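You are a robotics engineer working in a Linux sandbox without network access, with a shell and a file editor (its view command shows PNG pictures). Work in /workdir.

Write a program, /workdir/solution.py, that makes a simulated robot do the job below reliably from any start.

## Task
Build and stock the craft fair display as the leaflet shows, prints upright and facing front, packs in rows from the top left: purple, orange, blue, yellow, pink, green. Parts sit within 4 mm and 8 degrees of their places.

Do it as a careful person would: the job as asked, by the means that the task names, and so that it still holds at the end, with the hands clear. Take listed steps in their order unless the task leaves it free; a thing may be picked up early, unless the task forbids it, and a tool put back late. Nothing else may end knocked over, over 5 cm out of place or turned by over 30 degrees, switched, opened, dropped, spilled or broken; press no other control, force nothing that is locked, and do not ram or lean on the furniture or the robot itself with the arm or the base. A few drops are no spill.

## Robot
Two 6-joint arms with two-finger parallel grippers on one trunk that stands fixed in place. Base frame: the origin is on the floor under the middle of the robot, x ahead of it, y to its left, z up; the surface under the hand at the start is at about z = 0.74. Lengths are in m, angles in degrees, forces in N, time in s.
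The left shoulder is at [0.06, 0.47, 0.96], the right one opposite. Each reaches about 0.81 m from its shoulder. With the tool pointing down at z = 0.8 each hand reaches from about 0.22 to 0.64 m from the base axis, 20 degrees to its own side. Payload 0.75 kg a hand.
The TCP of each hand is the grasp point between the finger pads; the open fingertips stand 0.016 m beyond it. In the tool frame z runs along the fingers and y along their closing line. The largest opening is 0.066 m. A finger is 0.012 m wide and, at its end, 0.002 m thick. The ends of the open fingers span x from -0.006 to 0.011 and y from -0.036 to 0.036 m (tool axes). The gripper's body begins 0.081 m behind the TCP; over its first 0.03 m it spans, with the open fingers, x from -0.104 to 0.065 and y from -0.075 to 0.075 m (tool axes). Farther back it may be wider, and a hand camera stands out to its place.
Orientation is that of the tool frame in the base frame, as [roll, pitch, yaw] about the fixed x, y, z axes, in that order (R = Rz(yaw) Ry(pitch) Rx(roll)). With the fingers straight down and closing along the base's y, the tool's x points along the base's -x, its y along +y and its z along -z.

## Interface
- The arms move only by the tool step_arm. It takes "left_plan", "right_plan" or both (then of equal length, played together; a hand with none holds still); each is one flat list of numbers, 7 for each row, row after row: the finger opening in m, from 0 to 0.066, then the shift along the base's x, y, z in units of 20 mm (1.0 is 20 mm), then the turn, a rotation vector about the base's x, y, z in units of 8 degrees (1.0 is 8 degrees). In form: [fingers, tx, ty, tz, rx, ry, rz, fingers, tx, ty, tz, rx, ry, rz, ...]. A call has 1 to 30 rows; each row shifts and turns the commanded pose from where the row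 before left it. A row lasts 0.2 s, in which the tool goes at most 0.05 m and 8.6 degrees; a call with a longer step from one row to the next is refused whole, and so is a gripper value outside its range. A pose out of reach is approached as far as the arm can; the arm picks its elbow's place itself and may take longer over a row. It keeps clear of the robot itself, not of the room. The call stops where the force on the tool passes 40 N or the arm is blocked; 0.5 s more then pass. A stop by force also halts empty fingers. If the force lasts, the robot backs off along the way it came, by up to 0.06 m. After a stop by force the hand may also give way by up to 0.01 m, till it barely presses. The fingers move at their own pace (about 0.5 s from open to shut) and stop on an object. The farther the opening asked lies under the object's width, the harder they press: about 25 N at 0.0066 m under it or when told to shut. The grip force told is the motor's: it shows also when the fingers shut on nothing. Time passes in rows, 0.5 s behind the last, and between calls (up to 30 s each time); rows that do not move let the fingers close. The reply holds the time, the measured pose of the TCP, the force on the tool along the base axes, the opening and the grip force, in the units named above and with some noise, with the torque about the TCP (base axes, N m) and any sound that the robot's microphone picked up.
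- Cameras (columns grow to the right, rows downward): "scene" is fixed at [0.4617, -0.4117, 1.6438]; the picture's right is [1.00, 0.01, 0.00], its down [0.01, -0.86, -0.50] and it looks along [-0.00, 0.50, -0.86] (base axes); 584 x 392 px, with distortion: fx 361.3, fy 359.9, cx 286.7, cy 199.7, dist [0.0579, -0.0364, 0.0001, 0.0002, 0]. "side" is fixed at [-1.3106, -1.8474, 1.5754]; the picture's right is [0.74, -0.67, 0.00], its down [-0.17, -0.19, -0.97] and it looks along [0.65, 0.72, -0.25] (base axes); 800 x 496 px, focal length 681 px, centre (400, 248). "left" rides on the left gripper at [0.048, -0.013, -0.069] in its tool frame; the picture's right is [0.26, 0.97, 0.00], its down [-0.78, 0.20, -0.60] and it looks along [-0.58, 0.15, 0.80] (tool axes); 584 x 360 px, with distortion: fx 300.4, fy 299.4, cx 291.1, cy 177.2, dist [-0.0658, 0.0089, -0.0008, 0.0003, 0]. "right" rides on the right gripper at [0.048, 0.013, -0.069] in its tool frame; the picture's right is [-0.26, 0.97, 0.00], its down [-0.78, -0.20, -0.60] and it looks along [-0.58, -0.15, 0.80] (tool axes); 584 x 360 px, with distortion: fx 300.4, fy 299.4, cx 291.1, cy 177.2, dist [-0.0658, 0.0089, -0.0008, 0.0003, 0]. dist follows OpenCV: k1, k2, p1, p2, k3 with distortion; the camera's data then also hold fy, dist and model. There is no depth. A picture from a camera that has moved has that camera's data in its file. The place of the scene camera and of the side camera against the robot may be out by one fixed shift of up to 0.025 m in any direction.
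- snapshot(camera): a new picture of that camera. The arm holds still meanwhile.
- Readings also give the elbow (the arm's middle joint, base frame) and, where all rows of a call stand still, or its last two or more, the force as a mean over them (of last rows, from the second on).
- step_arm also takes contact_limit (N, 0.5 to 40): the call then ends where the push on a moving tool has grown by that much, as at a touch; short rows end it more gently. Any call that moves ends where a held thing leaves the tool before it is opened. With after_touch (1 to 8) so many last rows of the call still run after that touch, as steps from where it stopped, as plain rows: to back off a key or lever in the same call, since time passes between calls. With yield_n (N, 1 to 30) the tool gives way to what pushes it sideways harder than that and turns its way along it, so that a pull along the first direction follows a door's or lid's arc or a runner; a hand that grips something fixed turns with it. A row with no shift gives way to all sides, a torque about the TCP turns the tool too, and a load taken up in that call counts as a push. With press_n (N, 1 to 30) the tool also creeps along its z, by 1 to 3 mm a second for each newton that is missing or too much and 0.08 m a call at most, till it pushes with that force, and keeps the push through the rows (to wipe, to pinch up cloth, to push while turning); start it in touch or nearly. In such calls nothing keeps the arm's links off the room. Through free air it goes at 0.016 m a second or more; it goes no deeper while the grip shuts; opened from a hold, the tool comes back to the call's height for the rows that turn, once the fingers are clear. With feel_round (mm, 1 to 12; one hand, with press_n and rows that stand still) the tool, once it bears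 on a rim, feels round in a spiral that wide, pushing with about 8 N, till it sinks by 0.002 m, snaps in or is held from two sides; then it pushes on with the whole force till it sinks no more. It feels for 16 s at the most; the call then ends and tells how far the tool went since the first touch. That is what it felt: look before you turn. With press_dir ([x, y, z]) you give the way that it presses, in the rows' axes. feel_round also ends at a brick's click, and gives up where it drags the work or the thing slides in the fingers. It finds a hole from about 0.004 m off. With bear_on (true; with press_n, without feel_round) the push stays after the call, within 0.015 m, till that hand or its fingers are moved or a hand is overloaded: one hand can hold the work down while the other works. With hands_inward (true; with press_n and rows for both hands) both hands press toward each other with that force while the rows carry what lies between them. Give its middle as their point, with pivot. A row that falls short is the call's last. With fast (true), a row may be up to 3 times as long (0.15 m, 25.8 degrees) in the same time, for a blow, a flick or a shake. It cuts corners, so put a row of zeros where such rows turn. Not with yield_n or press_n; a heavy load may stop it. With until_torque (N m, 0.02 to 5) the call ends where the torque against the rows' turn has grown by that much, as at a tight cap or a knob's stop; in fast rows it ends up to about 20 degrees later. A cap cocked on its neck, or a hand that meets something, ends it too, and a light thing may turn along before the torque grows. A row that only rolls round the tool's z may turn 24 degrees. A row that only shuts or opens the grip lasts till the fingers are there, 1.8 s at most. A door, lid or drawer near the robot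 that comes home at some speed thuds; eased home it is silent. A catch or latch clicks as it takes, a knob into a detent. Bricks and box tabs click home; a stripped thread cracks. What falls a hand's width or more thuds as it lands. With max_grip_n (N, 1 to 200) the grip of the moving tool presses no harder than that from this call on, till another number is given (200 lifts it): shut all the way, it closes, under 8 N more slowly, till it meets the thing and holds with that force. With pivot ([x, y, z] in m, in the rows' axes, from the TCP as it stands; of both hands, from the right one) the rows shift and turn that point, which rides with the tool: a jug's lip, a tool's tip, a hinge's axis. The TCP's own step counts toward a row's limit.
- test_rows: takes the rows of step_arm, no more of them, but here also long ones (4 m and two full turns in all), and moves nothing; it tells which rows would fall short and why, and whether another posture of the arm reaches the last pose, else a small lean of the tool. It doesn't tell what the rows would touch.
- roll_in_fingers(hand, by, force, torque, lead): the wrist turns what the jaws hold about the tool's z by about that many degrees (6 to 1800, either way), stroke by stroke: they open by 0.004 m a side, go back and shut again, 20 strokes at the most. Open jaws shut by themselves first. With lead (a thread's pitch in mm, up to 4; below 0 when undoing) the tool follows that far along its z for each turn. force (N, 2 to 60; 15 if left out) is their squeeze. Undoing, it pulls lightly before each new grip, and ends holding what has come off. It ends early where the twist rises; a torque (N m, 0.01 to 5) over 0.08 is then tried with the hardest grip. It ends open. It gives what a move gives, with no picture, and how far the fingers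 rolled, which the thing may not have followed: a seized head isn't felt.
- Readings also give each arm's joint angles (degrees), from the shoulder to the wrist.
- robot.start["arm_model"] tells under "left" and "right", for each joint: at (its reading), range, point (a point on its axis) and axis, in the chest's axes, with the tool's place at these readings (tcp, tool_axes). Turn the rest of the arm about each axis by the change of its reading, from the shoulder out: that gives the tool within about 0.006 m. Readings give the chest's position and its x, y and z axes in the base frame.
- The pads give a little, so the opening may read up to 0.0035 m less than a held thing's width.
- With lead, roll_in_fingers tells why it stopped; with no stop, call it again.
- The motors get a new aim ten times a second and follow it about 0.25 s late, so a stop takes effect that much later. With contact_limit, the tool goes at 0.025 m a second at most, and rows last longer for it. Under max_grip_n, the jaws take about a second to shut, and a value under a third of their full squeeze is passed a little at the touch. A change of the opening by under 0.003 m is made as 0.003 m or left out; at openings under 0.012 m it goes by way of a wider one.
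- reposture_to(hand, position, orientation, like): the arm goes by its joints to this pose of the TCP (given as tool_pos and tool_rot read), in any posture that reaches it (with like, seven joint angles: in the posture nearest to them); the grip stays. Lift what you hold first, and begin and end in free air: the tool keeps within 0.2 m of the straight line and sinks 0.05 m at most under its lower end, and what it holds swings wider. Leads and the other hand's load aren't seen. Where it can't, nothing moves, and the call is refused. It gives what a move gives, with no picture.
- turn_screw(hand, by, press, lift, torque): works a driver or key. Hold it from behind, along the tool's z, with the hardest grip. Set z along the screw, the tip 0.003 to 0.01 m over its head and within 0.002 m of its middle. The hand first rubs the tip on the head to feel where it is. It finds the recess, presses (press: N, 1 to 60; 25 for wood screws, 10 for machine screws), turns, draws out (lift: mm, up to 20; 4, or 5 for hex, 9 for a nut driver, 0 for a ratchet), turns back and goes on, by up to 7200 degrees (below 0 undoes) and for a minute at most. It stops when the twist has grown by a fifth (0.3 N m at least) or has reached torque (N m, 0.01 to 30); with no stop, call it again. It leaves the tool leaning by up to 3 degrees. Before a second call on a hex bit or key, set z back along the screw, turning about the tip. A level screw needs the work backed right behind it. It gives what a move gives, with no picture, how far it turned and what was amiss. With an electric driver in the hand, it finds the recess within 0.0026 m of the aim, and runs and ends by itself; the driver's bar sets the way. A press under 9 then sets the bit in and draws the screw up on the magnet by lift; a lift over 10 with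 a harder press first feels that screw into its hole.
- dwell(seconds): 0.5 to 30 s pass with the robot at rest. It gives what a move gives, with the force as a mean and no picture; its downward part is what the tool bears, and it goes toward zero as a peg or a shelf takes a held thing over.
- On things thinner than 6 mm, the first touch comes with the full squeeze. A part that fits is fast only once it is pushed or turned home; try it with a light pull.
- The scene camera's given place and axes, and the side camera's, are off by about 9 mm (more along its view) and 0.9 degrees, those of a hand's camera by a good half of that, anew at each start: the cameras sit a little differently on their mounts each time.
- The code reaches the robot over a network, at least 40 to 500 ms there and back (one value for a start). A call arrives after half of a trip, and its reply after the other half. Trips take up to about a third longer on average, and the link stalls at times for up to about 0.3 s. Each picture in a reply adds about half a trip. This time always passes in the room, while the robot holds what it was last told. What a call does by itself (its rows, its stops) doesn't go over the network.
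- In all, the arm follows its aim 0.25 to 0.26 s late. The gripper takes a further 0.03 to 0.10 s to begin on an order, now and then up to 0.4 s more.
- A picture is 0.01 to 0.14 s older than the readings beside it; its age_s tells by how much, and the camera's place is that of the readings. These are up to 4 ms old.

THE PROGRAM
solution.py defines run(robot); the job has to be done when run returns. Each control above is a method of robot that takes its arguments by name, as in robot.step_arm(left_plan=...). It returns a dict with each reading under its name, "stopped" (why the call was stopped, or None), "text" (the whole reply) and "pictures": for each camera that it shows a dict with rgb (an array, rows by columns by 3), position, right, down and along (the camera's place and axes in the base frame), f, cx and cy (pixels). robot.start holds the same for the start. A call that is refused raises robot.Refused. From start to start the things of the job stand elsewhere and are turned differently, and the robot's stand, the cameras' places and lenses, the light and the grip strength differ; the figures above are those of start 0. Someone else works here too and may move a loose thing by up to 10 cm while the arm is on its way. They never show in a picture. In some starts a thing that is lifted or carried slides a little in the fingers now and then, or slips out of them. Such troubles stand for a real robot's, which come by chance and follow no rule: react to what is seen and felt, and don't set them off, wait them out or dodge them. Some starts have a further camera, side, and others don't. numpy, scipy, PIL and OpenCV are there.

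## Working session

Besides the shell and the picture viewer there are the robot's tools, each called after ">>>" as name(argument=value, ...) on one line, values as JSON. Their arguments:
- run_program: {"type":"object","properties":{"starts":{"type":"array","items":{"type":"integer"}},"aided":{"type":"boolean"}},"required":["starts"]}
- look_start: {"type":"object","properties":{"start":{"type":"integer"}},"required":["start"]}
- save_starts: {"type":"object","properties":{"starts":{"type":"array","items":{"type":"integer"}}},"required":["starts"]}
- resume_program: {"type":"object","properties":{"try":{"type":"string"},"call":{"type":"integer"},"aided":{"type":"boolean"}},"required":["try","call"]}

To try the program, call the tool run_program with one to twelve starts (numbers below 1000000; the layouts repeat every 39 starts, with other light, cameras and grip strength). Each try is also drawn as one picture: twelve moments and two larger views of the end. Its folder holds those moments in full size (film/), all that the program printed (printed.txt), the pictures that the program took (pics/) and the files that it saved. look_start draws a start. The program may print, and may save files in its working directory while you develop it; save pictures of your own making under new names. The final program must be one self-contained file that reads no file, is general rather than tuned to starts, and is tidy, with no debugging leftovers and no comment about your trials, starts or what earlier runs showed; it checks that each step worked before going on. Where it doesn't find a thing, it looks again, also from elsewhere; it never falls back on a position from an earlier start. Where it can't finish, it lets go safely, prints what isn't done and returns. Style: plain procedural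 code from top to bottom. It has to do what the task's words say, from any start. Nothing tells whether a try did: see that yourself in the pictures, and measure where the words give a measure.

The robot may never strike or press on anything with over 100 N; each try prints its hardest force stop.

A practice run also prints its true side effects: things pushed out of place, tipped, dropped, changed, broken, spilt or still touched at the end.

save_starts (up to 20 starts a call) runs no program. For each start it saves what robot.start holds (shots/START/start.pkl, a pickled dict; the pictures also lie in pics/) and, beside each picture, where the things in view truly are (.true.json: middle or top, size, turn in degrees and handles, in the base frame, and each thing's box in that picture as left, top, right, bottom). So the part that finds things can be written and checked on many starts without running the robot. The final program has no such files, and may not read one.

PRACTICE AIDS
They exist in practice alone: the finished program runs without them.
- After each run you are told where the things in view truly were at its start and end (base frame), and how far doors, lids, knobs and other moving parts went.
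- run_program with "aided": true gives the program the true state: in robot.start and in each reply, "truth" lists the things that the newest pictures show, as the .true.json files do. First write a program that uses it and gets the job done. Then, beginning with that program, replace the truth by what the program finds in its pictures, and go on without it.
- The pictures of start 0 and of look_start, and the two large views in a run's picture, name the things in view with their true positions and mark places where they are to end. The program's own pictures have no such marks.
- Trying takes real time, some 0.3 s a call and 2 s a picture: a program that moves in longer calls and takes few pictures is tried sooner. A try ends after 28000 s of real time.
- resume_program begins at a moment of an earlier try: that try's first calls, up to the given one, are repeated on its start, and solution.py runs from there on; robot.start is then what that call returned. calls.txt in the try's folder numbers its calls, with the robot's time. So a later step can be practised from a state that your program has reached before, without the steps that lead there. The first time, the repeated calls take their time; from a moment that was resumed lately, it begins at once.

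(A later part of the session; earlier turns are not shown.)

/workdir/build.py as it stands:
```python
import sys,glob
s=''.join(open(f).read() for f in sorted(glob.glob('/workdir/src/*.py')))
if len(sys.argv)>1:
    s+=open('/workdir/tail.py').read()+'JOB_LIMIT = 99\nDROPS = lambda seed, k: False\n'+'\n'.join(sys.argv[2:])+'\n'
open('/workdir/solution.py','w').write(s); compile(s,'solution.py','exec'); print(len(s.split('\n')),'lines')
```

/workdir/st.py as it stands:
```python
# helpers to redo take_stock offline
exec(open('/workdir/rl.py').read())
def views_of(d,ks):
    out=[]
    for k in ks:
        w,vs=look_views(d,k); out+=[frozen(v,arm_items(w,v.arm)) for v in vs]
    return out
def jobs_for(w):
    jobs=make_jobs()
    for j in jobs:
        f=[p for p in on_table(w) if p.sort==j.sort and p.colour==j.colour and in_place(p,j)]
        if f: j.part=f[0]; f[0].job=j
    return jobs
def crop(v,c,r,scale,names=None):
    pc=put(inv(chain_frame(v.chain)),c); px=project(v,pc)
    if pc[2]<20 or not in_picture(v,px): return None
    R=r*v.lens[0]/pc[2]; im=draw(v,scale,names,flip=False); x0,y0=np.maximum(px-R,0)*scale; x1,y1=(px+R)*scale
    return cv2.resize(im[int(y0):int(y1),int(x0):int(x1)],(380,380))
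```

```bash
cd /workdir; cat src/80_skill.py
```

```text
# ---------------------------------------------------------------- handling

def move(world, touching=()):
    """Play the queued rows. A stop or a lost part is a setback."""
    stopped = play(world, touching)
    for arm in world.arms:
        if arm.part and arm.width < 0.5 * arm.held_width:
            part, arm.grip_width = let_go(arm, 'missing'), None
            raise Setback(f'the {part.name} has slipped out')
    if stopped:
        raise Setback(f'stopped: {stopped}')


def line_up(world, arm, T, miss, tries=4):
    """Correct the tool toward T till miss() is about 1 or less. Tells whether nothing was in the way."""
    for k in range(tries):
        if miss() < 1 + 0.25 * k:
            break
        was = arm.node.T
        glide(arm, T, 6)
        move(world)
        shift, swing = gap(T, arm.node.T)
        if shift + swing > 12 - 2 * k or (k and gap(was, arm.node.T)[0] < 0.15 * (shift - 3)):
            forget_push(arm)
            return False
    return True


def take_hold(arm, part, grip):
    """Note that the part rides on the arm now; the pads have centred it and set it square to them."""
    nominal = inv(grip.T[0] @ frame(PAD))
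    slip = to_six(inv(arm.node.T @ frame(PAD)) @ pose_of(part) @ inv(nominal)) * [1, 0, 1, 0, 1, 0]
    part.node, part.state = node(from_six(slip)), 'held'
    part.chain = [arm.node, node(frame(PAD)), part.node, node(nominal)]
    arm.part, arm.held_width = part, arm.width


def let_go(arm, state):
    part, arm.part = arm.part, None
    set_down(part, pose_of(part), state)
    return part


def stand_off(arm, T, width, obstacles, least=BACK):
    """How far behind the grip T the hand is clear without passing a tight spot, and how wide its fingers can open there."""
    backs = np.arange(BACK, 115, 12.0)
    q = joints_for(arm, np.array([drawn_back(T, back) for back in backs]))
    narrow, wide = (room_for(arm, q, obstacles, 18, opening) for opening in (opening_for(width), WIDE_OPEN))
    usable = np.cumprod(np.r_[True, (np.isfinite(posture_cost(q)) & (narrow > np.clip(narrow[0] - 1, 2.5, 12)))[1:]])
    k = np.argmax(usable * (100 + narrow + 4 * (wide > 14) - 0.06 * np.abs(backs - least)))
    return backs[k], WIDE_OPEN if wide[k] > 14 else opening_for(width)


def go_empty(world, arm, goal, opening, then=()):
    """Queue a move of an empty hand; its fingers open further only at the end."""
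    arm.opening = min(arm.opening, opening)
    travel(world, arm, goal, then)
    arm.opening = opening
    for row in arm.rows[-2:]:
        row[0] = opening / 1000
    pause(arm, 1)


def close_on(world, arm, part, grip):
    """Put the open fingers round the part and shut them; leaning ones rise a little, so that it can roll straight.
    Tells whether they have stopped on it."""
    T, width = pose_of(part) @ grip.lean @ grip.T[0], grip.width[0]
    tips, spare = corners((-5, 10), (0,), (-5, 16)), opening_for(width) - width
    arm.grip_width = width
    set_opening(arm, opening_for(width), 1)
    for aim, step, allowed, tries in [(drawn_back(T, 27), 12, [3, np.clip(spare / 4, 1.2, 2.5), 6], 3),
                                      (T, 8, [2, min(spare / 5, 1.2), 2], 2 + 2 * bool(grip.sink))]:
        def miss():
            return (np.abs((put(arm.node.T, tips) - put(aim, tips)) @ T[:3, :3]) / allowed).max()

        glide(arm, aim, step)
        move(world)
        if not line_up(world, arm, aim, miss, tries):
            return False
    if grip.sink:
        glide(arm, drawn_back(T, -grip.sink), 3)
        move(world, [arm])
    set_opening(arm, 0, 2)
    move(world, [arm])
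    if arm.width > width + 1 and gap(grip.lean, np.eye(4))[1] > 1:
        glide(arm, raised(arm.node.T, 4), 2)
        move(world, [arm])
    return -4 < arm.width - width < 3 and arm.width > 0.8


def back_off(world, arm):
    """Open the fingers and draw them straight back till they are clear."""
    width, other, arm.grip_width = arm.grip_width, other_arm(world, arm), None
    set_opening(arm, opening_for(width), 2)
    move(world, [arm])
    back = stand_off(arm, arm.node.T, width, standing(world) + swept_by(other, [other.q]))[0]
    glide(arm, drawn_back(arm.node.T, back), 12)
    move(world)


def come_near(world, plan):
    """Bring the hand to a stand before the part, and check from there that the planned grip still suits."""
    arm, part, grip = plan.arm, plan.part, plan.grip
    T, lift = pose_of(part) @ grip.lean @ grip.T[0], lift_for(part)
    back, opening = stand_off(arm, T, grip.width[0], standing(world), BACK + 12)
    go_empty(world, arm, joints_for(arm, drawn_back(T, back)), opening, [joints_for(arm, T)])
    move(world)
    nearby = [p for p in on_table(world) if p.state == 'loose' and p is not part
              and distance_to(p.kind.bulk, put(inv(pose_of(p)) @ T, PAD)) < 180]
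    was, m = pose_of(part), look(world, [arm], [part] + nearby)
    if not sees(m, part):
        set_down(part, was, part.state)
        if not m or world.effort < 2 * (part.state != 'stored') + 2 * refutes(m, part):
            raise Setback(f'the {part.name} is not seen where it was')
    if world.effort < 2 and any(refutes(m, p) for p in nearby):
        raise Setback('something has been moved')
    cost = station_costs(arm, part.kind, grip, pose_of(part), lift, standing(world, part))[0][0]
    shift, swing = gap(T, pose_of(part) @ grip.lean @ grip.T[0])
    if swing > 30 or (shift + swing / 3 > 1.5 and cost > 3 * plan.cost + 20):
        raise Setback(f'the {part.name} needs another grip')


def pick_up(world, plan):
    arm, part, lift = plan.arm, plan.part, lift_for(plan.part)
    come_near(world, plan)
    if not close_on(world, arm, part, plan.grip):
        raise Setback(f'the grip on the {part.name} has missed')
    take_hold(arm, part, plan.grip)
    glide(arm, raised(arm.node.T, lift), 8)
    move(world)


def slide(world, plan):
    """Press the shut fingertips on the part, and slide it by the planned shift; the soft arm trails its aim."""
    arm, part = plan.arm, plan.part
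    come_near(world, plan)
    pose, T = pose_of(part), plan.grip.T[0]
    set_opening(arm, 0, 1)
    glide(arm, pose @ T)
    move(world)
    if line_up(world, arm, pose @ T, lambda: gap(pose @ T, arm.node.T)[0] / 2):
        down = -(POISE + PRESS) * plan.up
        for shift, step in [(down, 4), (down + plan.shift + TRAIL * unit(plan.shift), 6), (plan.shift, 4)]:
            glide(arm, pose @ frame(shift) @ T, step)
            pause(arm, 2)
        move(world, [arm])
        set_down(part, pose @ frame(plan.shift), 'loose')
    glide(arm, drawn_back(arm.node.T, BACK))
    move(world)


def hand_over(world, plan):
    giver, taker, part, grip = plan.arm, other_arm(world, plan.arm), plan.part, plan.taken
    T, meeting = plan.meeting @ grip.T[0], joints_for(giver, plan.meeting @ inv(in_hand(giver)))
    back, opening = stand_off(taker, T, grip.width[0], standing(world) + swept_by(giver, [meeting]), BACK + 24)
    travel(world, giver, meeting, [meeting])
    go_empty(world, taker, joints_for(taker, drawn_back(T, back)), opening)
    move(world)
    if not sees(look(world, [taker, giver], [part]), part):
        raise Setback(f'the {part.name} is not seen in the hand')
    if gap(plan.meeting, pose_of(part))[1] > 30 or hands_room(giver, held_grip(giver), grip)[0] < 2:
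        raise Setback(f'the {part.name} has slid too far to be handed over')
    if not close_on(world, taker, part, grip):
        raise Setback(f'the other hand has missed the {part.name}')
    let_go(giver, 'held')
    take_hold(taker, part, grip)
    back_off(world, giver)


def aim_of(job):
    """The job's goal, shifted as far as what it rests on stands off its own place."""
    shifts = [np.zeros(3)] * (not job.rests_on)
    for under in job.rests_on:
        point, half = job.goal[:3, 3].copy(), under.part.kind.shape.half[1]
        point[1] = np.clip(point[1], *around(under.goal[1, 3], half))
        shifts.append(put(pose_of(under.part) @ inv(under.goal), point) - point)
    return frame(np.mean(shifts, 0) * [1, 1, 0]) @ job.goal


def way_round(part, goal):
    """Of the part's equal ways round, the pose that is nearest to the goal."""
    return min((pose_of(part) @ spin(2, t) for t in part.kind.turns), key=lambda T: gap(T, goal)[1])


def in_place(part, job):
    points, T = np.vstack([part.kind.seat, part.kind.shape.centre]), way_round(part, job.goal)
    return length(put(T, points) - put(job.goal, points)).max() < 3.8 and gap(T, job.goal)[1] < 7


def watch_post(world, watcher, points, others, frontal):
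    """A posture from which an empty hand's camera sees the points; with frontal, from the front if it can."""
    for (steep, wide), (near, far) in itertools.product([(50, 45)] * frontal + [(80, 126)], [(130, 230), (230, 380)]):
        q = find_view(world, watcher, points, near, far, others, (15, steep), heading=(-wide, wide))
        if q is not None:
            return q
    raise Setback('no place to look from')


def put_in(world, arm, job, way):
    """Lower the held part into its place while the other hand watches, let go, and look how it sits."""
    part, kind, watcher = arm.part, arm.part.kind, other_arm(world, arm)
    supports = [under.part for under in job.rests_on]
    gates = [0] if job.state == 'loose' else kind.gates

    def tool_for(height):
        return raised(aim_of(job), height) @ spin(2, way) @ inv(in_hand(arm))

    def observe(touching=()):
        was, m = pose_of(part), look(world, [watcher, arm], [part] + supports, touching=touching)
        if gap(was, pose_of(part))[1] > 30:
            raise Setback(f'the {part.name} is held another way round')
        if not touching and any(refutes(m, p) for p in supports):
            raise Setback(f'what the {part.name} is to rest on is not in its place')
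        if not touching and not stretch_for(arm, np.array([tool_for(0), tool_for(gates[0] + HOVER)]))[1].all():
            raise Setback(f'the {part.name} has slid too far for the arm to reach its place')
        return sees(m, part, 0.55)

    def miss():
        return put(pose_of(part) @ spin(2, -way), kind.seat) - put(aim_of(job), kind.seat)

    def lower(T, touching=()):
        glide(arm, T, 4)
        move(world, touching)

    def come_down():
        """Line the part up on its way down to the first gate. Tells whether nothing was in its way."""
        for height, step, allowed in ((HOVER, 10, 1.6), (11, 4, 2), (5, 4, 0.9)):
            glide(arm, tool_for(gates[0] + height), step)
            move(world)
            if not line_up(world, arm, tool_for(gates[0] + height - 1), lambda: np.abs(miss()[:, :2]).max() / allowed, 3):
                return False
        return True

    def pass_gate(gate):
        nudge = np.zeros(3)
        for radius in (0, 0, 1.5, 0, 2.5):
            T = frame(nudge) @ tool_for(max(gate - 7, -2.5))
            if radius:
                add_rows(arm, joints_for(arm, frame(radius * turn(Z, np.arange(1, 9) * 60.0) @ X) @ T))
            lower(T, [arm])
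            if miss()[:, 2].mean() < max(gate - 4, 1.8):
                return True
            nudge = np.clip(nudge - 0.8 * miss().mean(0) * [1, 1, 0], -3, 3)
        return False

    def seated(lenient):
        """Whether the part is down; with lenient, a bar that is well into its notches is left to settle."""
        aside, high = np.abs(miss()[:, :2]).max(), miss()[:, 2]
        return ((aside < 4.5 and high.max() < max(gates[-1] - 4, 2.2))
                or (lenient and len(gates) > 1 and aside < 2 and high.mean() < gates[-1] - 0.5))

    above = tool_for(gates[0] + HOVER)
    poses = [stand_by(arm, above, standing(world)), above, tool_for(0), drawn_back(tool_for(0), BACK)]
    stops = list(joints_for(arm, np.array(poses)))
    points = put(raised(job.goal, gates[0] + 4), np.vstack([kind.seat, kind.shape.centre]))
    post = watch_post(world, watcher, points, swept_by(arm, stops), part.sort in PRINTED and len(part.ways) > 1)
    travel(world, arm, stops[0], stops, post)
    go_empty(world, watcher, post, WIDE_OPEN)
    move(world)
    for attempt in range(4):
        if not observe():
            raise Setback(f'the {part.name} is not seen in the hand')
        if come_down() and all(pass_gate(gate) for gate in gates) and miss()[:, 2].mean() > 1.8:
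            lower(tool_for(-2), [arm])
        if observe([arm]) and seated(attempt > 0):
            break
        forget_push(arm)
        glide(arm, raised(arm.node.T, gates[0] + HOVER + 6 - miss()[:, 2].min()), 8)
        move(world)
    else:
        raise Setback(f'the {part.name} does not go in')
    if miss()[:, 2].min() > 2.5:
        lower(tool_for(-1), [arm])
    let_go(arm, job.state)
    set_down(part, way_round(part, job.goal), job.state)
    back_off(world, arm)
    m = look(world, [watcher, arm], [part] + supports)
    if job.state != 'loose' and not (sees(m, part, 0.55) and in_place(part, job)):
        raise Setback(f'the {part.name} does not sit right')


def get_clear(world):
    """After a setback: take open fingers off what they are round, and lift what is held clear of the rest."""
    for arm in world.arms:
        arm.rows, arm.plan = [], [arm.q]
    for arm in world.arms:
        if arm.grip_width and not arm.part:
            back_off(world, arm)
    for arm in world.arms:
        if arm.part:
            lifts, room = np.arange(0, 70, 6.0), np.full(12, 10.0)
            close_in(room, arm.part.kind.cloud, frame(lifts[:, None] * Z) @ pose_of(arm.part), standing(world))
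            if room.argmax():
                glide(arm, raised(arm.node.T, lifts[room.argmax()] + 6), 8)
                move(world)
```

```bash
cd /workdir; time OMP_NUM_THREADS=1 timeout 560 python g28.py '045'
```

```text
045_start171 top shelf: left 21.8 p[ 0  0 15] a[ 0.   -0.5  -0.87] -> left 37.6 p[  0 -12  15] a[ 0. -0. -1.] H
real	0m24.180s
user	0m44.605s
sys	0m2.225s
```

```bash
cd /workdir; python build.py dev; rm -rf /tmp/src_046; cp -r src /tmp/src_046
```

```text
2676 lines
```

>>> run_program(starts=[210,190,212,216,182,183,184,185,186,187,188,189])

```text
start 210: the program ran to its end; ended at 744 s after 400 calls; force stops 1, the hardest at 45 N; side effects: none; picture: runs/046_start210/film.png
truly, at the start (base frame, m): stepped side middle [0.561, -0.149, 0.831], turned -90.0 degrees; stepped side middle [0.561, -0.197, 0.831], turned -90.0 degrees; slotted shelf middle [0.43, 0.37, 0.759], turned -88.0 degrees; slotted shelf middle [0.485, 0.368, 0.759], turned -90.0 degrees; slotted shelf middle [0.54, 0.366, 0.759], turned -92.0 degrees; navy sign middle [0.63, 0.366, 0.782], turned -90.0 degrees; pink sticker pack middle [0.62, -0.259, 0.781], turned -90.0 degrees; green sticker pack middle [0.43, -0.337, 0.781], turned -90.0 degrees; blue sticker pack middle [0.62, -0.337, 0.781], turned -90.0 degrees; yellow sticker pack middle [0.525, -0.259, 0.781], turned -90.0 degrees; purple sticker pack middle [0.43, -0.259, 0.781], turned -90.0 degrees; orange sticker pack middle [0.525, -0.337, 0.781], turned -90.0 degrees; price tag middle [0.415, 0.186, 0.78], turned -90.0 degrees; purple tester spray middle [0.39, -0.09, 0.799], turned -62.0 degrees; display board middle [0.515, 0.056, 0.752], turned -90.0 degrees;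 display base middle [0.545, 0.056, 0.755], turned -90.0 degrees
truly, at the end (base frame, m): stepped side middle [0.546, -0.029, 0.831], turned -90.0 degrees; stepped side middle [0.546, 0.141, 0.831], turned -90.0 degrees; slotted shelf middle [0.574, 0.057, 0.828], turned 90.0 degrees; slotted shelf middle [0.498, 0.056, 0.78], turned -90.0 degrees; slotted shelf middle [0.535, 0.057, 0.804], turned -90.0 degrees; navy sign middle [0.605, 0.055, 0.908], turned -90.0 degrees; pink sticker pack middle [0.499, 0.095, 0.808], turned -90.0 degrees; green sticker pack middle [0.498, 0.017, 0.808], turned -90.0 degrees; blue sticker pack middle [0.535, 0.097, 0.832], turned -90.0 degrees; yellow sticker pack middle [0.536, 0.018, 0.832], turned -90.0 degrees; purple sticker pack middle [0.574, 0.097, 0.856], turned -90.0 degrees; orange sticker pack middle [0.574, 0.017, 0.856], turned -90.0 degrees; price tag middle [0.497, 0.196, 0.78], turned -89.0 degrees; purple tester spray middle [0.504, -0.093, 0.803], turned -90.0 degrees
top shelf: no free way for the right arm
top shelf: stopped: stopped in row 19 (left hand): the force on the tool passed its limit at 45 N (the readings are from after the stop); the commanded pose is now the measured one
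The display is built and stocked.
sim 744 s, real 1853 s, cpu 132 s, from 16:06:47, calls 400, done 14

start 190: the program ran to its end; ended at 725 s after 383 calls; force stops 0; side effects: none; picture: runs/046_start190/film.png
truly, at the start (base frame, m): stepped side middle [0.561, -0.149, 0.831], turned -90.0 degrees; stepped side middle [0.561, -0.197, 0.831], turned -90.0 degrees; slotted shelf middle [0.366, 0.433, 0.759], turned 67.0 degrees; slotted shelf middle [0.485, 0.368, 0.759], turned -90.0 degrees; slotted shelf middle [0.535, 0.42, 0.759], turned 93.0 degrees; navy sign middle [0.63, 0.366, 0.782], turned -90.0 degrees; pink sticker pack middle [0.62, -0.259, 0.781], turned -90.0 degrees; green sticker pack middle [0.43, -0.337, 0.781], turned -90.0 degrees; blue sticker pack middle [0.62, -0.337, 0.781], turned -90.0 degrees; yellow sticker pack middle [0.525, -0.259, 0.781], turned -90.0 degrees; purple sticker pack middle [0.43, -0.259, 0.781], turned -90.0 degrees; orange sticker pack middle [0.525, -0.337, 0.781], turned -90.0 degrees; price tag middle [0.415, 0.186, 0.78], turned -90.0 degrees; purple tester spray middle [0.472, -0.242, 0.799], turned -78.0 degrees; display board middle [0.515, 0.056, 0.752], turned -90.0 degrees; display base middle [0.545, 0.056, 0.755], turned -90.0 degrees
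truly, at the end (base frame, m): stepped side middle [0.546, -0.029, 0.831], turned -90.0 degrees; stepped side middle [0.546, 0.141, 0.831], turned -90.0 degrees; slotted shelf middle [0.573, 0.056, 0.828], turned 90.0 degrees; slotted shelf middle [0.498, 0.056, 0.78], turned -90.0 degrees; slotted shelf middle [0.536, 0.056, 0.804], turned 90.0 degrees; navy sign middle [0.605, 0.057, 0.908], turned -90.0 degrees; pink sticker pack middle [0.498, 0.095, 0.808], turned -90.0 degrees; green sticker pack middle [0.499, 0.017, 0.808], turned -90.0 degrees; blue sticker pack middle [0.535, 0.096, 0.832], turned -90.0 degrees; yellow sticker pack middle [0.536, 0.017, 0.832], turned -90.0 degrees; purple sticker pack middle [0.573, 0.095, 0.856], turned -90.0 degrees; orange sticker pack middle [0.573, 0.015, 0.856], turned -90.0 degrees; price tag middle [0.497, 0.196, 0.78], turned -90.0 degrees; purple tester spray middle [0.503, -0.093, 0.803], turned -90.0 degrees
The display is built and stocked.
sim 725 s, real 1837 s, cpu 122 s, from 16:06:46, calls 383, done 14

start 212: the program ran to its end; ended at 722 s after 407 calls; force stops 0; side effects: none; picture: runs/046_start212/film.png
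truly, at the start (base frame, m): stepped side middle [0.561, -0.149, 0.831], turned -90.0 degrees; stepped side middle [0.561, -0.197, 0.831], turned -90.0 degrees; slotted shelf middle [0.395, 0.36, 0.759], turned 101.0 degrees; slotted shelf middle [0.521, 0.456, 0.759], turned 98.0 degrees; slotted shelf middle [0.582, 0.444, 0.759], turned -89.0 degrees; navy sign middle [0.63, 0.366, 0.782], turned -90.0 degrees; pink sticker pack middle [0.62, -0.259, 0.781], turned -90.0 degrees; green sticker pack middle [0.43, -0.337, 0.781], turned -90.0 degrees; blue sticker pack middle [0.62, -0.337, 0.781], turned -90.0 degrees; yellow sticker pack middle [0.525, -0.259, 0.781], turned -90.0 degrees; purple sticker pack middle [0.43, -0.259, 0.781], turned -90.0 degrees; orange sticker pack middle [0.525, -0.337, 0.781], turned -90.0 degrees; price tag middle [0.415, 0.186, 0.78], turned -90.0 degrees; purple tester spray middle [0.666, -0.272, 0.799], turned 121.0 degrees; display board middle [0.515, 0.056, 0.752], turned -90.0 degrees; display base middle [0.545, 0.056, 0.755], turned -90.0 degrees
truly, at the end (base frame, m): stepped side middle [0.546, 0.141, 0.831], turned -90.0 degrees; stepped side middle [0.546, -0.029, 0.831], turned -90.0 degrees; slotted shelf middle [0.497, 0.055, 0.78], turned 90.0 degrees; slotted shelf middle [0.535, 0.056, 0.804], turned 90.0 degrees; slotted shelf middle [0.573, 0.056, 0.828], turned -90.0 degrees; navy sign middle [0.605, 0.055, 0.908], turned -90.0 degrees; pink sticker pack middle [0.498, 0.094, 0.808], turned -90.0 degrees; green sticker pack middle [0.498, 0.016, 0.808], turned -90.0 degrees; blue sticker pack middle [0.535, 0.096, 0.832], turned -90.0 degrees; yellow sticker pack middle [0.535, 0.017, 0.832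], turned -90.0 degrees; purple sticker pack middle [0.574, 0.096, 0.856], turned -90.0 degrees; orange sticker pack middle [0.574, 0.016, 0.856], turned -90.0 degrees; price tag middle [0.497, 0.196, 0.78], turned -90.0 degrees; purple tester spray middle [0.503, -0.094, 0.803], turned -90.0 degrees
The display is built and stocked.
sim 722 s, real 1586 s, cpu 125 s, from 16:05:24, calls 407, done 14

start 216: the program ran to its end; ended at 843 s after 446 calls; force stops 0; side effects: none; picture: runs/046_start216/film.png
truly, at the start (base frame, m): stepped side middle [0.561, -0.149, 0.831], turned -90.0 degrees; stepped side middle [0.561, -0.197, 0.831], turned -90.0 degrees; slotted shelf middle [0.382, 0.353, 0.759], turned 83.0 degrees; slotted shelf middle [0.485, 0.368, 0.759], turned -90.0 degrees; slotted shelf middle [0.572, 0.423, 0.759], turned -73.0 degrees; navy sign middle [0.63, 0.366, 0.782], turned -90.0 degrees; pink sticker pack middle [0.62, -0.259, 0.781], turned -90.0 degrees; green sticker pack middle [0.43, -0.337, 0.781], turned -90.0 degrees; blue sticker pack middle [0.62, -0.337, 0.781], turned -90.0 degrees; yellow sticker pack middle [0.525, -0.259, 0.781], turned -90.0 degrees; purple sticker pack middle [0.43, -0.259, 0.781], turned -90.0 degrees; orange sticker pack middle [0.525, -0.337, 0.781], turned -90.0 degrees; price tag middle [0.415, 0.186, 0.78], turned -90.0 degrees; purple tester spray middle [0.74, -0.185, 0.765], turned 0.0 degrees; display base middle [0.545, 0.056, 0.755], turned -90.0 degrees; display board middle [0.515, 0.056, 0.752], turned -90.0 degrees
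truly, at the end (base frame, m): stepped side middle [0.547, -0.03, 0.831], turned -90.0 degrees; stepped side middle [0.547, 0.14, 0.831], turned -90.0 degrees; slotted shelf middle [0.575, 0.054, 0.828], turned -90.0 degrees; slotted shelf middle [0.499, 0.055, 0.78], turned -90.0 degrees; slotted shelf middle [0.537, 0.055, 0.804], turned -90.0 degrees; navy sign middle [0.606, 0.056, 0.908], turned -90.0 degrees; pink sticker pack middle [0.5, 0.095, 0.808], turned -90.0 degrees; green sticker pack middle [0.5, 0.016, 0.808], turned -90.0 degrees; blue sticker pack middle [0.538, 0.095, 0.832], turned -90.0 degrees; yellow sticker pack middle [0.537, 0.015, 0.832], turned -90.0 degrees; purple sticker pack middle [0.576, 0.094, 0.856], turned -90.0 degrees; orange sticker pack middle [0.572, 0.013, 0.856], turned -90.0 degrees; price tag middle [0.498, 0.196, 0.78], turned -90.0 degrees; purple tester spray middle [0.504, -0.094, 0.803], turned -90.0 degrees
The display is built and stocked.
sim 843 s, real 1796 s, cpu 135 s, from 16:05:23, calls 446, done 14

start 182: the program ran to its end; ended at 1792 s after 638 calls; force stops 0; side effects: stand tester on the floor; picture: runs/046_start182/film.png
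truly, at the start (base frame, m): stepped side middle [0.561, -0.149, 0.831], turned -90.0 degrees; stepped side middle [0.561, -0.197, 0.831], turned -90.0 degrees; slotted shelf middle [0.405, 0.421, 0.759], turned 111.0 degrees; slotted shelf middle [0.485, 0.368, 0.759], turned -90.0 degrees; slotted shelf middle [0.522, 0.438, 0.759], turned 89.0 degrees; navy sign middle [0.63, 0.366, 0.782], turned -90.0 degrees; pink sticker pack middle [0.62, -0.259, 0.781], turned -90.0 degrees; green sticker pack middle [0.43, -0.337, 0.781], turned -90.0 degrees; blue sticker pack middle [0.62, -0.337, 0.781], turned -90.0 degrees; yellow sticker pack middle [0.525, -0.259, 0.781], turned -90.0 degrees; purple sticker pack middle [0.43, -0.259, 0.781], turned -90.0 degrees; orange sticker pack middle [0.525, -0.337, 0.781], turned -90.0 degrees; price tag middle [0.415, 0.186, 0.78], turned -90.0 degrees; purple tester spray middle [0.366, -0.273, 0.799], turned 97.0 degrees; display board middle [0.515, 0.056, 0.752], turned -90.0 degrees; display base middle [0.545, 0.056, 0.755], turned -90.0 degrees
truly, at the end (base frame, m): stepped side middle [0.546, -0.029, 0.831], turned -90.0 degrees; stepped side middle [0.546, 0.141, 0.831], turned -90.0 degrees; slotted shelf middle [0.498, 0.056, 0.78], turned 90.0 degrees; slotted shelf middle [0.573, 0.056, 0.828], turned 90.0 degrees; slotted shelf middle [0.536, 0.055, 0.804], turned 90.0 degrees; navy sign middle [0.606, 0.057, 0.908], turned -90.0 degrees; pink sticker pack middle [0.499, 0.095, 0.808], turned -90.0 degrees; green sticker pack middle [0.499, 0.017, 0.808], turned -90.0 degrees; blue sticker pack middle [0.536, 0.095, 0.832], turned -90.0 degrees; yellow sticker pack middle [0.536, 0.015, 0.832],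 turned -90.0 degrees; purple sticker pack middle [0.574, 0.096, 0.856], turned -90.0 degrees; orange sticker pack middle [0.573, 0.015, 0.856], turned -90.0 degrees; price tag middle [0.415, 0.186, 0.78], turned -90.0 degrees; purple tester spray middle [0.342, -0.357, 0.017], turned -83.0 degrees
orange pack: the grip on the pack 4 has missed
tester spray: the part is not found
tester spray: the part is not found
tester spray: the part is not found
tester spray: the part is not found
tester spray: the part is not found
tester spray: the part is not found
tester spray: the part is not found
Not done: tester spray, price tag
sim 1791 s, real 3709 s, cpu 608 s, from 16:06:40, calls 638, done 12

start 183: the program ran to its end; ended at 723 s after 395 calls; force stops 0; side effects: none; picture: runs/046_start183/film.png
truly, at the start (base frame, m): stepped side middle [0.511, -0.149, 0.831], turned -90.0 degrees; stepped side middle [0.511, -0.197, 0.831], turned -90.0 degrees; slotted shelf middle [0.38, 0.37, 0.759], turned -88.0 degrees; slotted shelf middle [0.314, 0.225, 0.759], turned -85.0 degrees; slotted shelf middle [0.631, 0.327, 0.758], turned -100.0 degrees; navy sign middle [0.58, 0.366, 0.782], turned -90.0 degrees; pink sticker pack middle [0.57, -0.259, 0.781], turned -90.0 degrees; green sticker pack middle [0.38, -0.337, 0.781], turned -90.0 degrees; blue sticker pack middle [0.57, -0.337, 0.781], turned -90.0 degrees; yellow sticker pack middle [0.475, -0.259, 0.781], turned -90.0 degrees; purple sticker pack middle [0.38, -0.259, 0.781], turned -90.0 degrees; orange sticker pack middle [0.475, -0.337, 0.781], turned -90.0 degrees; price tag middle [0.365, 0.186, 0.78], turned -90.0 degrees; purple tester spray middle [0.334, -0.252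, 0.799], turned 32.0 degrees; display base middle [0.495, 0.056, 0.755], turned -90.0 degrees; display board middle [0.465, 0.056, 0.752], turned -90.0 degrees
truly, at the end (base frame, m): stepped side middle [0.496, 0.141, 0.831], turned -90.0 degrees; stepped side middle [0.496, -0.029, 0.831], turned -90.0 degrees; slotted shelf middle [0.486, 0.056, 0.804], turned -90.0 degrees; slotted shelf middle [0.522, 0.057, 0.828], turned -90.0 degrees; slotted shelf middle [0.448, 0.056, 0.78], turned -90.0 degrees; navy sign middle [0.555, 0.057, 0.908], turned -90.0 degrees; pink sticker pack middle [0.448, 0.095, 0.808], turned -90.0 degrees; green sticker pack middle [0.448, 0.017, 0.808], turned -90.0 degrees; blue sticker pack middle [0.486, 0.096, 0.832], turned -90.0 degrees; yellow sticker pack middle [0.486, 0.016, 0.832], turned -90.0 degrees; purple sticker pack middle [0.522, 0.096, 0.856], turned -90.0 degrees; orange sticker pack middle [0.522, 0.017, 0.856], turned -90.0 degrees; price tag middle [0.447, 0.198, 0.78], turned -90.0 degrees; purple tester spray middle [0.453, -0.093, 0.803], turned -90.0 degrees
bottom shelf: the shelf 3 needs another grip
The display is built and stocked.
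sim 723 s, real 1618 s, cpu 130 s, from 16:05:23, calls 395, done 14

start 184: the program ran to its end; ended at 723 s after 381 calls; force stops 0; side effects: none; picture: runs/046_start184/film.png
truly, at the start (base frame, m): stepped side middle [0.461, -0.099, 0.831], turned -90.0 degrees; stepped side middle [0.461, -0.147, 0.831], turned -90.0 degrees; slotted shelf middle [0.341, 0.367, 0.759], turned 91.0 degrees; slotted shelf middle [0.385, 0.418, 0.759], turned -90.0 degrees; slotted shelf middle [0.44, 0.416, 0.759], turned -92.0 degrees; navy sign middle [0.53, 0.416, 0.782], turned -90.0 degrees; pink sticker pack middle [0.52, -0.209, 0.781], turned -90.0 degrees; green sticker pack middle [0.33, -0.287, 0.781], turned -90.0 degrees; blue sticker pack middle [0.52, -0.287, 0.781], turned -90.0 degrees; yellow sticker pack middle [0.425, -0.209, 0.781], turned -90.0 degrees; purple sticker pack middle [0.33, -0.209, 0.781], turned -90.0 degrees; orange sticker pack middle [0.425, -0.287, 0.781], turned -90.0 degrees; price tag middle [0.315, 0.236, 0.78], turned -90.0 degrees; purple tester spray middle [0.3, -0.016, 0.799], turned -19.0 degrees; display base middle [0.445, 0.106, 0.755], turned -90.0 degrees; display board middle [0.415, 0.106, 0.752], turned -90.0 degrees
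truly, at the end (base frame, m): stepped side middle [0.446, 0.191, 0.831], turned -90.0 degrees; stepped side middle [0.446, 0.021, 0.831], turned -90.0 degrees; slotted shelf middle [0.473, 0.106, 0.828], turned 90.0 degrees; slotted shelf middle [0.435, 0.106, 0.804], turned -90.0 degrees; slotted shelf middle [0.398, 0.106, 0.78], turned -90.0 degrees; navy sign middle [0.505, 0.105, 0.908], turned -90.0 degrees; pink sticker pack middle [0.398, 0.146, 0.808], turned -90.0 degrees; green sticker pack middle [0.398, 0.067, 0.808], turned -90.0 degrees; blue sticker pack middle [0.435, 0.145, 0.832], turned -90.0 degrees; yellow sticker pack middle [0.435, 0.067, 0.832], turned -90.0 degrees; purple sticker pack middle [0.474, 0.145, 0.856], turned -90.0 degrees; orange sticker pack middle [0.474, 0.066, 0.856], turned -90.0 degrees; price tag middle [0.397, 0.247, 0.78], turned -90.0 degrees; purple tester spray middle [0.404, -0.043, 0.803], turned -90.0 degrees
The display is built and stocked.
sim 723 s, real 1795 s, cpu 126 s, from 16:06:35, calls 381, done 14

start 185: the program ran to its end; ended at 763 s after 415 calls; force stops 0; side effects: none; picture: runs/046_start185/film.png
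truly, at the start (base frame, m): stepped side middle [0.511, -0.099, 0.831], turned -90.0 degrees; stepped side middle [0.511, -0.147, 0.831], turned -90.0 degrees; slotted shelf middle [0.338, 0.389, 0.759], turned -120.0 degrees; slotted shelf middle [0.5, 0.468, 0.759], turned -118.0 degrees; slotted shelf middle [0.623, 0.249, 0.759], turned -97.0 degrees; navy sign middle [0.58, 0.416, 0.782], turned -90.0 degrees; pink sticker pack middle [0.57, -0.209, 0.781], turned -90.0 degrees; green sticker pack middle [0.38, -0.287, 0.781], turned -90.0 degrees; blue sticker pack middle [0.57, -0.287, 0.781], turned -90.0 degrees; yellow sticker pack middle [0.475, -0.209, 0.781], turned -90.0 degrees; purple sticker pack middle [0.38, -0.209, 0.781], turned -90.0 degrees; orange sticker pack middle [0.475, -0.287, 0.781], turned -90.0 degrees; price tag middle [0.365, 0.236, 0.78], turned -90.0 degrees; purple tester spray middle [0.334, -0.097, 0.799], turned 18.0 degrees; display base middle [0.495, 0.106, 0.755], turned -90.0 degrees; display board middle [0.465, 0.106, 0.752], turned -90.0 degrees
truly, at the end (base frame, m): stepped side middle [0.496, 0.021, 0.831], turned -90.0 degrees; stepped side middle [0.496, 0.191, 0.831], turned -90.0 degrees; slotted shelf middle [0.486, 0.106, 0.804], turned -90.0 degrees; slotted shelf middle [0.448, 0.106, 0.78], turned -90.0 degrees; slotted shelf middle [0.523, 0.106, 0.828], turned -90.0 degrees; navy sign middle [0.556, 0.105, 0.908], turned -90.0 degrees; pink sticker pack middle [0.448, 0.146, 0.808], turned -90.0 degrees; green sticker pack middle [0.448, 0.067, 0.808], turned -90.0 degrees; blue sticker pack middle [0.486, 0.145, 0.832], turned -90.0 degrees; yellow sticker pack middle [0.486, 0.067, 0.832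], turned -90.0 degrees; purple sticker pack middle [0.523, 0.146, 0.856], turned -90.0 degrees; orange sticker pack middle [0.523, 0.066, 0.856], turned -91.0 degrees; price tag middle [0.447, 0.246, 0.78], turned -90.0 degrees; purple tester spray middle [0.454, -0.043, 0.803], turned -91.0 degrees
middle shelf: the shelf 2 is not seen where it was
The display is built and stocked.
sim 763 s, real 1697 s, cpu 158 s, from 16:05:53, calls 415, done 14

start 186: the program ran to its end; ended at 654 s after 376 calls; force stops 0; side effects: none; picture: runs/046_start186/film.png
truly, at the start (base frame, m): stepped side middle [0.511, -0.149, 0.831], turned -90.0 degrees; stepped side middle [0.511, -0.197, 0.831], turned -90.0 degrees; slotted shelf middle [0.493, 0.35, 0.759], turned -98.0 degrees; slotted shelf middle [0.435, 0.368, 0.759], turned -90.0 degrees; slotted shelf middle [0.326, 0.2, 0.759], turned 89.0 degrees; navy sign middle [0.58, 0.366, 0.782], turned -90.0 degrees; pink sticker pack middle [0.57, -0.259, 0.781], turned -90.0 degrees; green sticker pack middle [0.38, -0.337, 0.781], turned -90.0 degrees; blue sticker pack middle [0.57, -0.337, 0.781], turned -90.0 degrees; yellow sticker pack middle [0.475, -0.259, 0.781], turned -90.0 degrees; purple sticker pack middle [0.38, -0.259, 0.781], turned -90.0 degrees; orange sticker pack middle [0.475, -0.337, 0.781], turned -90.0 degrees; price tag middle [0.365, 0.186, 0.78], turned -90.0 degrees; purple tester spray middle [0.327, -0.068, 0.799], turned 20.0 degrees; display base middle [0.495, 0.056, 0.755], turned -90.0 degrees; display board middle [0.465, 0.056, 0.752], turned -90.0 degrees
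truly, at the end (base frame, m): stepped side middle [0.496, 0.141, 0.831], turned -90.0 degrees; stepped side middle [0.496, -0.029, 0.831], turned -90.0 degrees; slotted shelf middle [0.448, 0.055, 0.78], turned -90.0 degrees; slotted shelf middle [0.486, 0.055, 0.804], turned -90.0 degrees; slotted shelf middle [0.524, 0.056, 0.828], turned 90.0 degrees; navy sign middle [0.555, 0.055, 0.908], turned -90.0 degrees; pink sticker pack middle [0.448, 0.095, 0.808], turned -90.0 degrees; green sticker pack middle [0.448, 0.016, 0.808], turned -90.0 degrees; blue sticker pack middle [0.486, 0.095, 0.832], turned -90.0 degrees; yellow sticker pack middle [0.486, 0.015, 0.832], turned -91.0 degrees; purple sticker pack middle [0.524, 0.095, 0.856], turned -90.0 degrees; orange sticker pack middle [0.524, 0.016, 0.856], turned -90.0 degrees; price tag middle [0.445, 0.197, 0.78], turned -90.0 degrees; purple tester spray middle [0.453, -0.093, 0.803], turned -90.0 degrees
The display is built and stocked.
sim 654 s, real 1399 s, cpu 122 s, from 16:05:19, calls 376, done 14

start 187: the program ran to its end; ended at 657 s after 374 calls; force stops 0; side effects: none; picture: runs/046_start187/film.png
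truly, at the start (base frame, m): stepped side middle [0.511, -0.149, 0.831], turned -90.0 degrees; stepped side middle [0.511, -0.197, 0.831], turned -90.0 degrees; slotted shelf middle [0.323, 0.371, 0.759], turned -121.0 degrees; slotted shelf middle [0.435, 0.368, 0.759], turned -90.0 degrees; slotted shelf middle [0.49, 0.366, 0.759], turned -92.0 degrees; navy sign middle [0.58, 0.366, 0.782], turned -90.0 degrees; pink sticker pack middle [0.57, -0.259, 0.781], turned -90.0 degrees; green sticker pack middle [0.38, -0.337, 0.781], turned -90.0 degrees; blue sticker pack middle [0.57, -0.337, 0.781], turned -90.0 degrees; yellow sticker pack middle [0.475, -0.259, 0.781], turned -90.0 degrees; purple sticker pack middle [0.38, -0.259, 0.781], turned -90.0 degrees; orange sticker pack middle [0.475, -0.337, 0.781], turned -90.0 degrees; price tag middle [0.365, 0.186, 0.78], turned -90.0 degrees; purple tester spray middle [0.398, -0.196, 0.799], turned 178.0 degrees; display board middle [0.465, 0.056, 0.752], turned -90.0 degrees; display base middle [0.495, 0.056, 0.755], turned -90.0 degrees
truly, at the end (base frame, m): stepped side middle [0.496, -0.029, 0.831], turned -90.0 degrees; stepped side middle [0.496, 0.141, 0.831], turned -90.0 degrees; slotted shelf middle [0.524, 0.055, 0.828], turned -90.0 degrees; slotted shelf middle [0.486, 0.055, 0.804], turned -90.0 degrees; slotted shelf middle [0.448, 0.055, 0.78], turned -90.0 degrees; navy sign middle [0.556, 0.055, 0.908], turned -90.0 degrees; pink sticker pack middle [0.449, 0.094, 0.808], turned -90.0 degrees; green sticker pack middle [0.448, 0.015, 0.808], turned -90.0 degrees; blue sticker pack middle [0.486, 0.094, 0.832], turned -90.0 degrees; yellow sticker pack middle [0.486, 0.016, 0.832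], turned -90.0 degrees; purple sticker pack middle [0.525, 0.095, 0.856], turned -90.0 degrees; orange sticker pack middle [0.524, 0.015, 0.856], turned -89.0 degrees; price tag middle [0.447, 0.197, 0.78], turned -90.0 degrees; purple tester spray middle [0.453, -0.094, 0.803], turned -90.0 degrees
The display is built and stocked.
sim 657 s, real 1480 s, cpu 129 s, from 16:05:57, calls 374, done 14

start 188: the program ran to its end; ended at 735 s after 422 calls; force stops 0; side effects: none; picture: runs/046_start188/film.png
truly, at the start (base frame, m): stepped side middle [0.561, -0.149, 0.831], turned -90.0 degrees; stepped side middle [0.561, -0.197, 0.831], turned -90.0 degrees; slotted shelf middle [0.43, 0.37, 0.759], turned -88.0 degrees; slotted shelf middle [0.485, 0.368, 0.759], turned -90.0 degrees; slotted shelf middle [0.547, 0.357, 0.759], turned 86.0 degrees; navy sign middle [0.63, 0.366, 0.782], turned -90.0 degrees; pink sticker pack middle [0.62, -0.259, 0.781], turned -90.0 degrees; green sticker pack middle [0.43, -0.337, 0.781], turned -90.0 degrees; blue sticker pack middle [0.62, -0.337, 0.781], turned -90.0 degrees; yellow sticker pack middle [0.525, -0.259, 0.781], turned -90.0 degrees; purple sticker pack middle [0.43, -0.259, 0.781], turned -90.0 degrees; orange sticker pack middle [0.525, -0.337, 0.781], turned -90.0 degrees; price tag middle [0.415, 0.186, 0.78], turned -90.0 degrees; purple tester spray middle [0.401, 0.083, 0.799], turned 20.0 degrees; display board middle [0.515, 0.056, 0.752], turned -90.0 degrees; display base middle [0.545, 0.056, 0.755], turned -90.0 degrees
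truly, at the end (base frame, m): stepped side middle [0.546, 0.141, 0.831], turned -90.0 degrees; stepped side middle [0.546, -0.029, 0.831], turned -90.0 degrees; slotted shelf middle [0.573, 0.056, 0.828], turned 90.0 degrees; slotted shelf middle [0.498, 0.056, 0.78], turned -90.0 degrees; slotted shelf middle [0.536, 0.055, 0.804], turned 90.0 degrees; navy sign middle [0.606, 0.057, 0.908], turned -90.0 degrees; pink sticker pack middle [0.498, 0.096, 0.808], turned -90.0 degrees; green sticker pack middle [0.498, 0.015, 0.808], turned -90.0 degrees; blue sticker pack middle [0.536, 0.096, 0.832], turned -90.0 degrees; yellow sticker pack middle [0.536, 0.015, 0.832], turned -90.0 degrees; purple sticker pack middle [0.573, 0.095, 0.856], turned -90.0 degrees; orange sticker pack middle [0.573, 0.017, 0.856], turned -90.0 degrees; price tag middle [0.497, 0.197, 0.78], turned -90.0 degrees; purple tester spray middle [0.502, -0.093, 0.803], turned -90.0 degrees
The display is built and stocked.
sim 735 s, real 1598 s, cpu 126 s, from 16:06:02, calls 422, done 14

start 189: the program ran to its end; ended at 725 s after 417 calls; force stops 0; side effects: none; picture: runs/046_start189/film.png
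truly, at the start (base frame, m): stepped side middle [0.461, -0.099, 0.831], turned -90.0 degrees; stepped side middle [0.461, -0.147, 0.831], turned -90.0 degrees; slotted shelf middle [0.333, 0.39, 0.759], turned -88.0 degrees; slotted shelf middle [0.283, 0.32, 0.759], turned 94.0 degrees; slotted shelf middle [0.482, 0.461, 0.759], turned 101.0 degrees; navy sign middle [0.53, 0.416, 0.782], turned -90.0 degrees; pink sticker pack middle [0.52, -0.209, 0.781], turned -90.0 degrees; green sticker pack middle [0.33, -0.287, 0.781], turned -90.0 degrees; blue sticker pack middle [0.52, -0.287, 0.781], turned -90.0 degrees; yellow sticker pack middle [0.425, -0.209, 0.781], turned -90.0 degrees; purple sticker pack middle [0.33, -0.209, 0.781], turned -90.0 degrees; orange sticker pack middle [0.425, -0.287, 0.781], turned -90.0 degrees; price tag middle [0.315, 0.236, 0.78], turned -90.0 degrees; purple tester spray middle [0.565, 0.059, 0.799], turned 90.0 degrees; display base middle [0.445, 0.106, 0.755], turned -90.0 degrees; display board middle [0.415, 0.106, 0.752], turned -90.0 degrees
truly, at the end (base frame, m): stepped side middle [0.446, 0.021, 0.831], turned -90.0 degrees; stepped side middle [0.446, 0.191, 0.831], turned -90.0 degrees; slotted shelf middle [0.397, 0.107, 0.78], turned -90.0 degrees; slotted shelf middle [0.436, 0.107, 0.804], turned 90.0 degrees; slotted shelf middle [0.473, 0.106, 0.828], turned 90.0 degrees; navy sign middle [0.506, 0.106, 0.908], turned -90.0 degrees; pink sticker pack middle [0.398, 0.146, 0.808], turned -90.0 degrees; green sticker pack middle [0.398, 0.068, 0.808], turned -90.0 degrees; blue sticker pack middle [0.436, 0.146, 0.832], turned -90.0 degrees; yellow sticker pack middle [0.436, 0.068, 0.832], turned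 -91.0 degrees; purple sticker pack middle [0.473, 0.147, 0.856], turned -90.0 degrees; orange sticker pack middle [0.472, 0.067, 0.856], turned -90.0 degrees; price tag middle [0.397, 0.246, 0.78], turned -90.0 degrees; purple tester spray middle [0.404, -0.043, 0.803], turned -90.0 degrees
The display is built and stocked.
sim 725 s, real 1591 s, cpu 136 s, from 16:06:01, calls 417, done 14
```

```bash
cd /workdir; grep -n "DO_JOB\|PICK_UP\|SETBACK\|spray\|TEXT\|REFUTED\|HAND_OVER\|SHORT\|STOPPED\|stock" runs/046_start182/log.txt | cut -c1-220 | head -90
```

```text
21:  29.7   stock 30s [('pack 1', 'stored', 'purple'), ('pack 2', 'stored', 'green'), ('pack 3', 'stored', 'yellow'), ('pack 4', 'stored', 'orange'), ('pack 5', 'stored', 'pink'), ('pack 6', 'stored', 'blue')]
25:  29.7         spray loose [-177.3 -336.6    0.8] [-0.3 -0.5 96.4]
26:  29.7 DO_JOB left side real 207
27:  29.7 PICK_UP side 2 right cost 16.3 lean0 sink0 w6 p[10  0 66] a[ 0.  0. -1.] c[-1.  0. -0.] real 211
36:  75.4 HAND_OVER lean0 sink0 w6 p[-26   0  42] a[ 0.87  0.   -0.5 ] c[-0.5   0.   -0.87] at [-33. -43.  97.  23. -16. -17.] real 281
37:  75.4   SHORT right 1.8
48:  98.5   SHORT left 3.3
68: 124.7 DO_JOB right side real 431
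69: 124.7 PICK_UP side 1 right cost 3.5 lean0 sink0 w6 p[10  0 66] a[ 0.71  0.   -0.71] c[0.71 0.   0.71] real 433
95: 166.3 DO_JOB bottom shelf real 530
96: 166.3 PICK_UP shelf 3 left cost 5.3 lean0 sink0 w20 p[ 0  0 15] a[ 0.   -0.26 -0.97] c[ 0.   -0.97  0.26] real 534
107: 189.4   SHORT left 4.1
108: 189.4   SHORT left 0.3
132: 224.5 DO_JOB middle shelf real 645
133: 224.5 PICK_UP shelf 1 left cost 15.1 lean-16 sink0 w20 p[  0 -13  19] a[ 0.    0.26 -0.97] c[0.   0.97 0.26] real 648
143: 242.1   SHORT left 0.5
167: 270.9 DO_JOB top shelf real 759
168: 270.9 PICK_UP shelf 2 left cost 35.7 lean0 sink0 w20 p[ 0  0 15] a[ 0. -0. -1.] c[ 0.  1. -0.] real 760
169: 270.9   SHORT left 0.9
177: 291.8 HAND_OVER lean0 sink0 w20 p[  0 100  15] a[ 0.   -0.71 -0.71] c[ 0.   -0.71  0.71] at [-73. -79. 151.  67. -31. -99.] real 797
210: 338.2 DO_JOB sign real 919
211: 338.2 PICK_UP sign left cost 26.2 lean0 sink0 w4 p[ 0  0 40] a[ 0.   -0.5  -0.87] c[ 0.   -0.87  0.5 ] real 920
219: 360.0 HAND_OVER lean0 sink0 w4 p[   0 -100   54] a[ 0.    0.97 -0.26] c[0.   0.26 0.97] at [-70.  34. 155.  -9.   6.   3.] real 953
230: 375.9   SHORT right 7.6
255: 406.2 DO_JOB purple pack real 1062
256: 406.2 PICK_UP pack 1 right cost 12.7 lean0 sink0 w4 p[ 0 10 53] a[ 0.    0.26 -0.97] c[ 0.   -0.97 -0.26] real 1063
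260: 415.2        spray loose 0.91/85 at [-177.7 -338.     0.1   -0.5    0.1   96.8] moved [-1.4  0.6 -0.7  0.3  0.7  0.4]
265: 424.0 HAND_OVER lean0 sink0 w60 p[ 0  0 54] a[1. 0. 0.] c[-0.  0.  1.] at [ -93. -144.  127.   21.   -3.  -16.] real 1093
277: 444.9   SHORT left 0.6
297: 468.2 DO_JOB orange pack real 1224
298: 468.2 PICK_UP pack 4 right cost 10.4 lean0 sink0 w60 p[ 0  0 46] a[ 0.87  0.   -0.5 ] c[0.5  0.   0.87] real 1224
302: 476.8        spray loose 0.00/0 at [-177.7 -338.     0.1   -0.5    0.1   96.8] moved [0. 0. 0. 0. 0. 0.]
305: 481.2 SETBACK in pick_up the grip on the pack 4 has missed
306: 481.2 SETBACK in do_job the grip on the pack 4 has missed
309: 484.7   TEXT heard: thud
312: 489.4   TEXT heard: thud
317: 489.4        REFUTED spray loose 0.06/70
322: 494.2        REFUTED spray loose 0.03/73
327: 500.0 LOOK_ROUND spray real 1297
356: 590.2   stock 57s [('spray', 'missing', None)]
357: 590.2 DO_JOB orange pack real 1508
358: 590.2 PICK_UP pack 4 right cost 10.1 lean0 sink0 w60 p[ 0  0 46] a[ 0.87  0.   -0.5 ] c[0.5  0.   0.87] real 1508
386: 647.5 DO_JOB blue pack real 1614
387: 647.5 PICK_UP pack 6 right cost 12.0 lean0 sink0 w4 p[  0 -10  53] a[ 0.    0.26 -0.97] c[0.   0.97 0.26] real 1614
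397: 673.0 HAND_OVER lean0 sink0 w4 p[ 0 21 53] a[ 0.   -0.87 -0.5 ] c[ 0.   -0.5   0.87] at [-107.  -77.  133.   -8.  -15.   -4.] real 1648
426: 714.6 DO_JOB yellow pack real 1741
427: 714.6 PICK_UP pack 3 right cost 7.5 lean0 sink0 w60 p[ 0  0 54] a[ 0.87  0.   -0.5 ] c[0.5  0.   0.87] real 1741
437: 734.8   SHORT right 0.1
456: 755.4 DO_JOB pink pack real 1820
457: 755.4 PICK_UP pack 5 right cost 11.8 lean0 sink0 w4 p[  0 -10  42] a[ 0.    0.5  -0.87] c[0.   0.87 0.5 ] real 1821
465: 777.7 HAND_OVER lean0 sink0 w4 p[ 0 21 53] a[ 0.   -0.87 -0.5 ] c[ 0.   -0.5   0.87] at [-86. -66. 160.  -1.  -1.  -7.] real 1854
496: 815.3 DO_JOB green pack real 1937
497: 815.3 PICK_UP pack 2 right cost 5.2 lean0 sink0 w4 p[  0 -21  53] a[ 0.    0.87 -0.5 ] c[0.   0.5  0.87] real 1937
527: 861.2 DO_JOB tester spray real 2035
528: 861.2 SETBACK in do_job the part is not found
541: 876.3 LOOK_ROUND spray real 2062
570: 965.4   stock 58s [('spray', 'missing', None)]
571: 965.4 DO_JOB tester spray real 2235
572: 965.4 SETBACK in do_job the part is not found
583: 989.9 LOOK_ROUND spray real 2269
616:1091.8   stock 66s [('spray', 'missing', None)]
617:1091.8 DO_JOB tester spray real 2470
618:1091.8 SETBACK in do_job the part is not found
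633:1123.3 LOOK_ROUND spray real 2515
662:1224.7   stock 59s [('spray', 'missing', None)]
663:1224.7 DO_JOB tester spray real 2706
664:1224.7 SETBACK in do_job the part is not found
677:1252.5 LOOK_ROUND spray real 2745
710:1351.0   stock 63s [('spray', 'missing', None)]
711:1351.0 DO_JOB tester spray real 2929
712:1351.0 SETBACK in do_job the part is not found
725:1382.4 LOOK_ROUND spray real 2973
754:1494.4   stock 62s [('spray', 'missing', None)]
755:1494.4 DO_JOB tester spray real 3182
756:1494.4 SETBACK in do_job the part is not found
769:1529.1 LOOK_ROUND spray real 3233
800:1628.8   stock 64s [('spray', 'missing', None)]
801:1628.8 DO_JOB tester spray real 3433
802:1628.8 SETBACK in do_job the part is not found
817:1658.4 LOOK_ROUND spray real 3480
846:1765.8   stock 65s [('spray', 'missing', None)]
```

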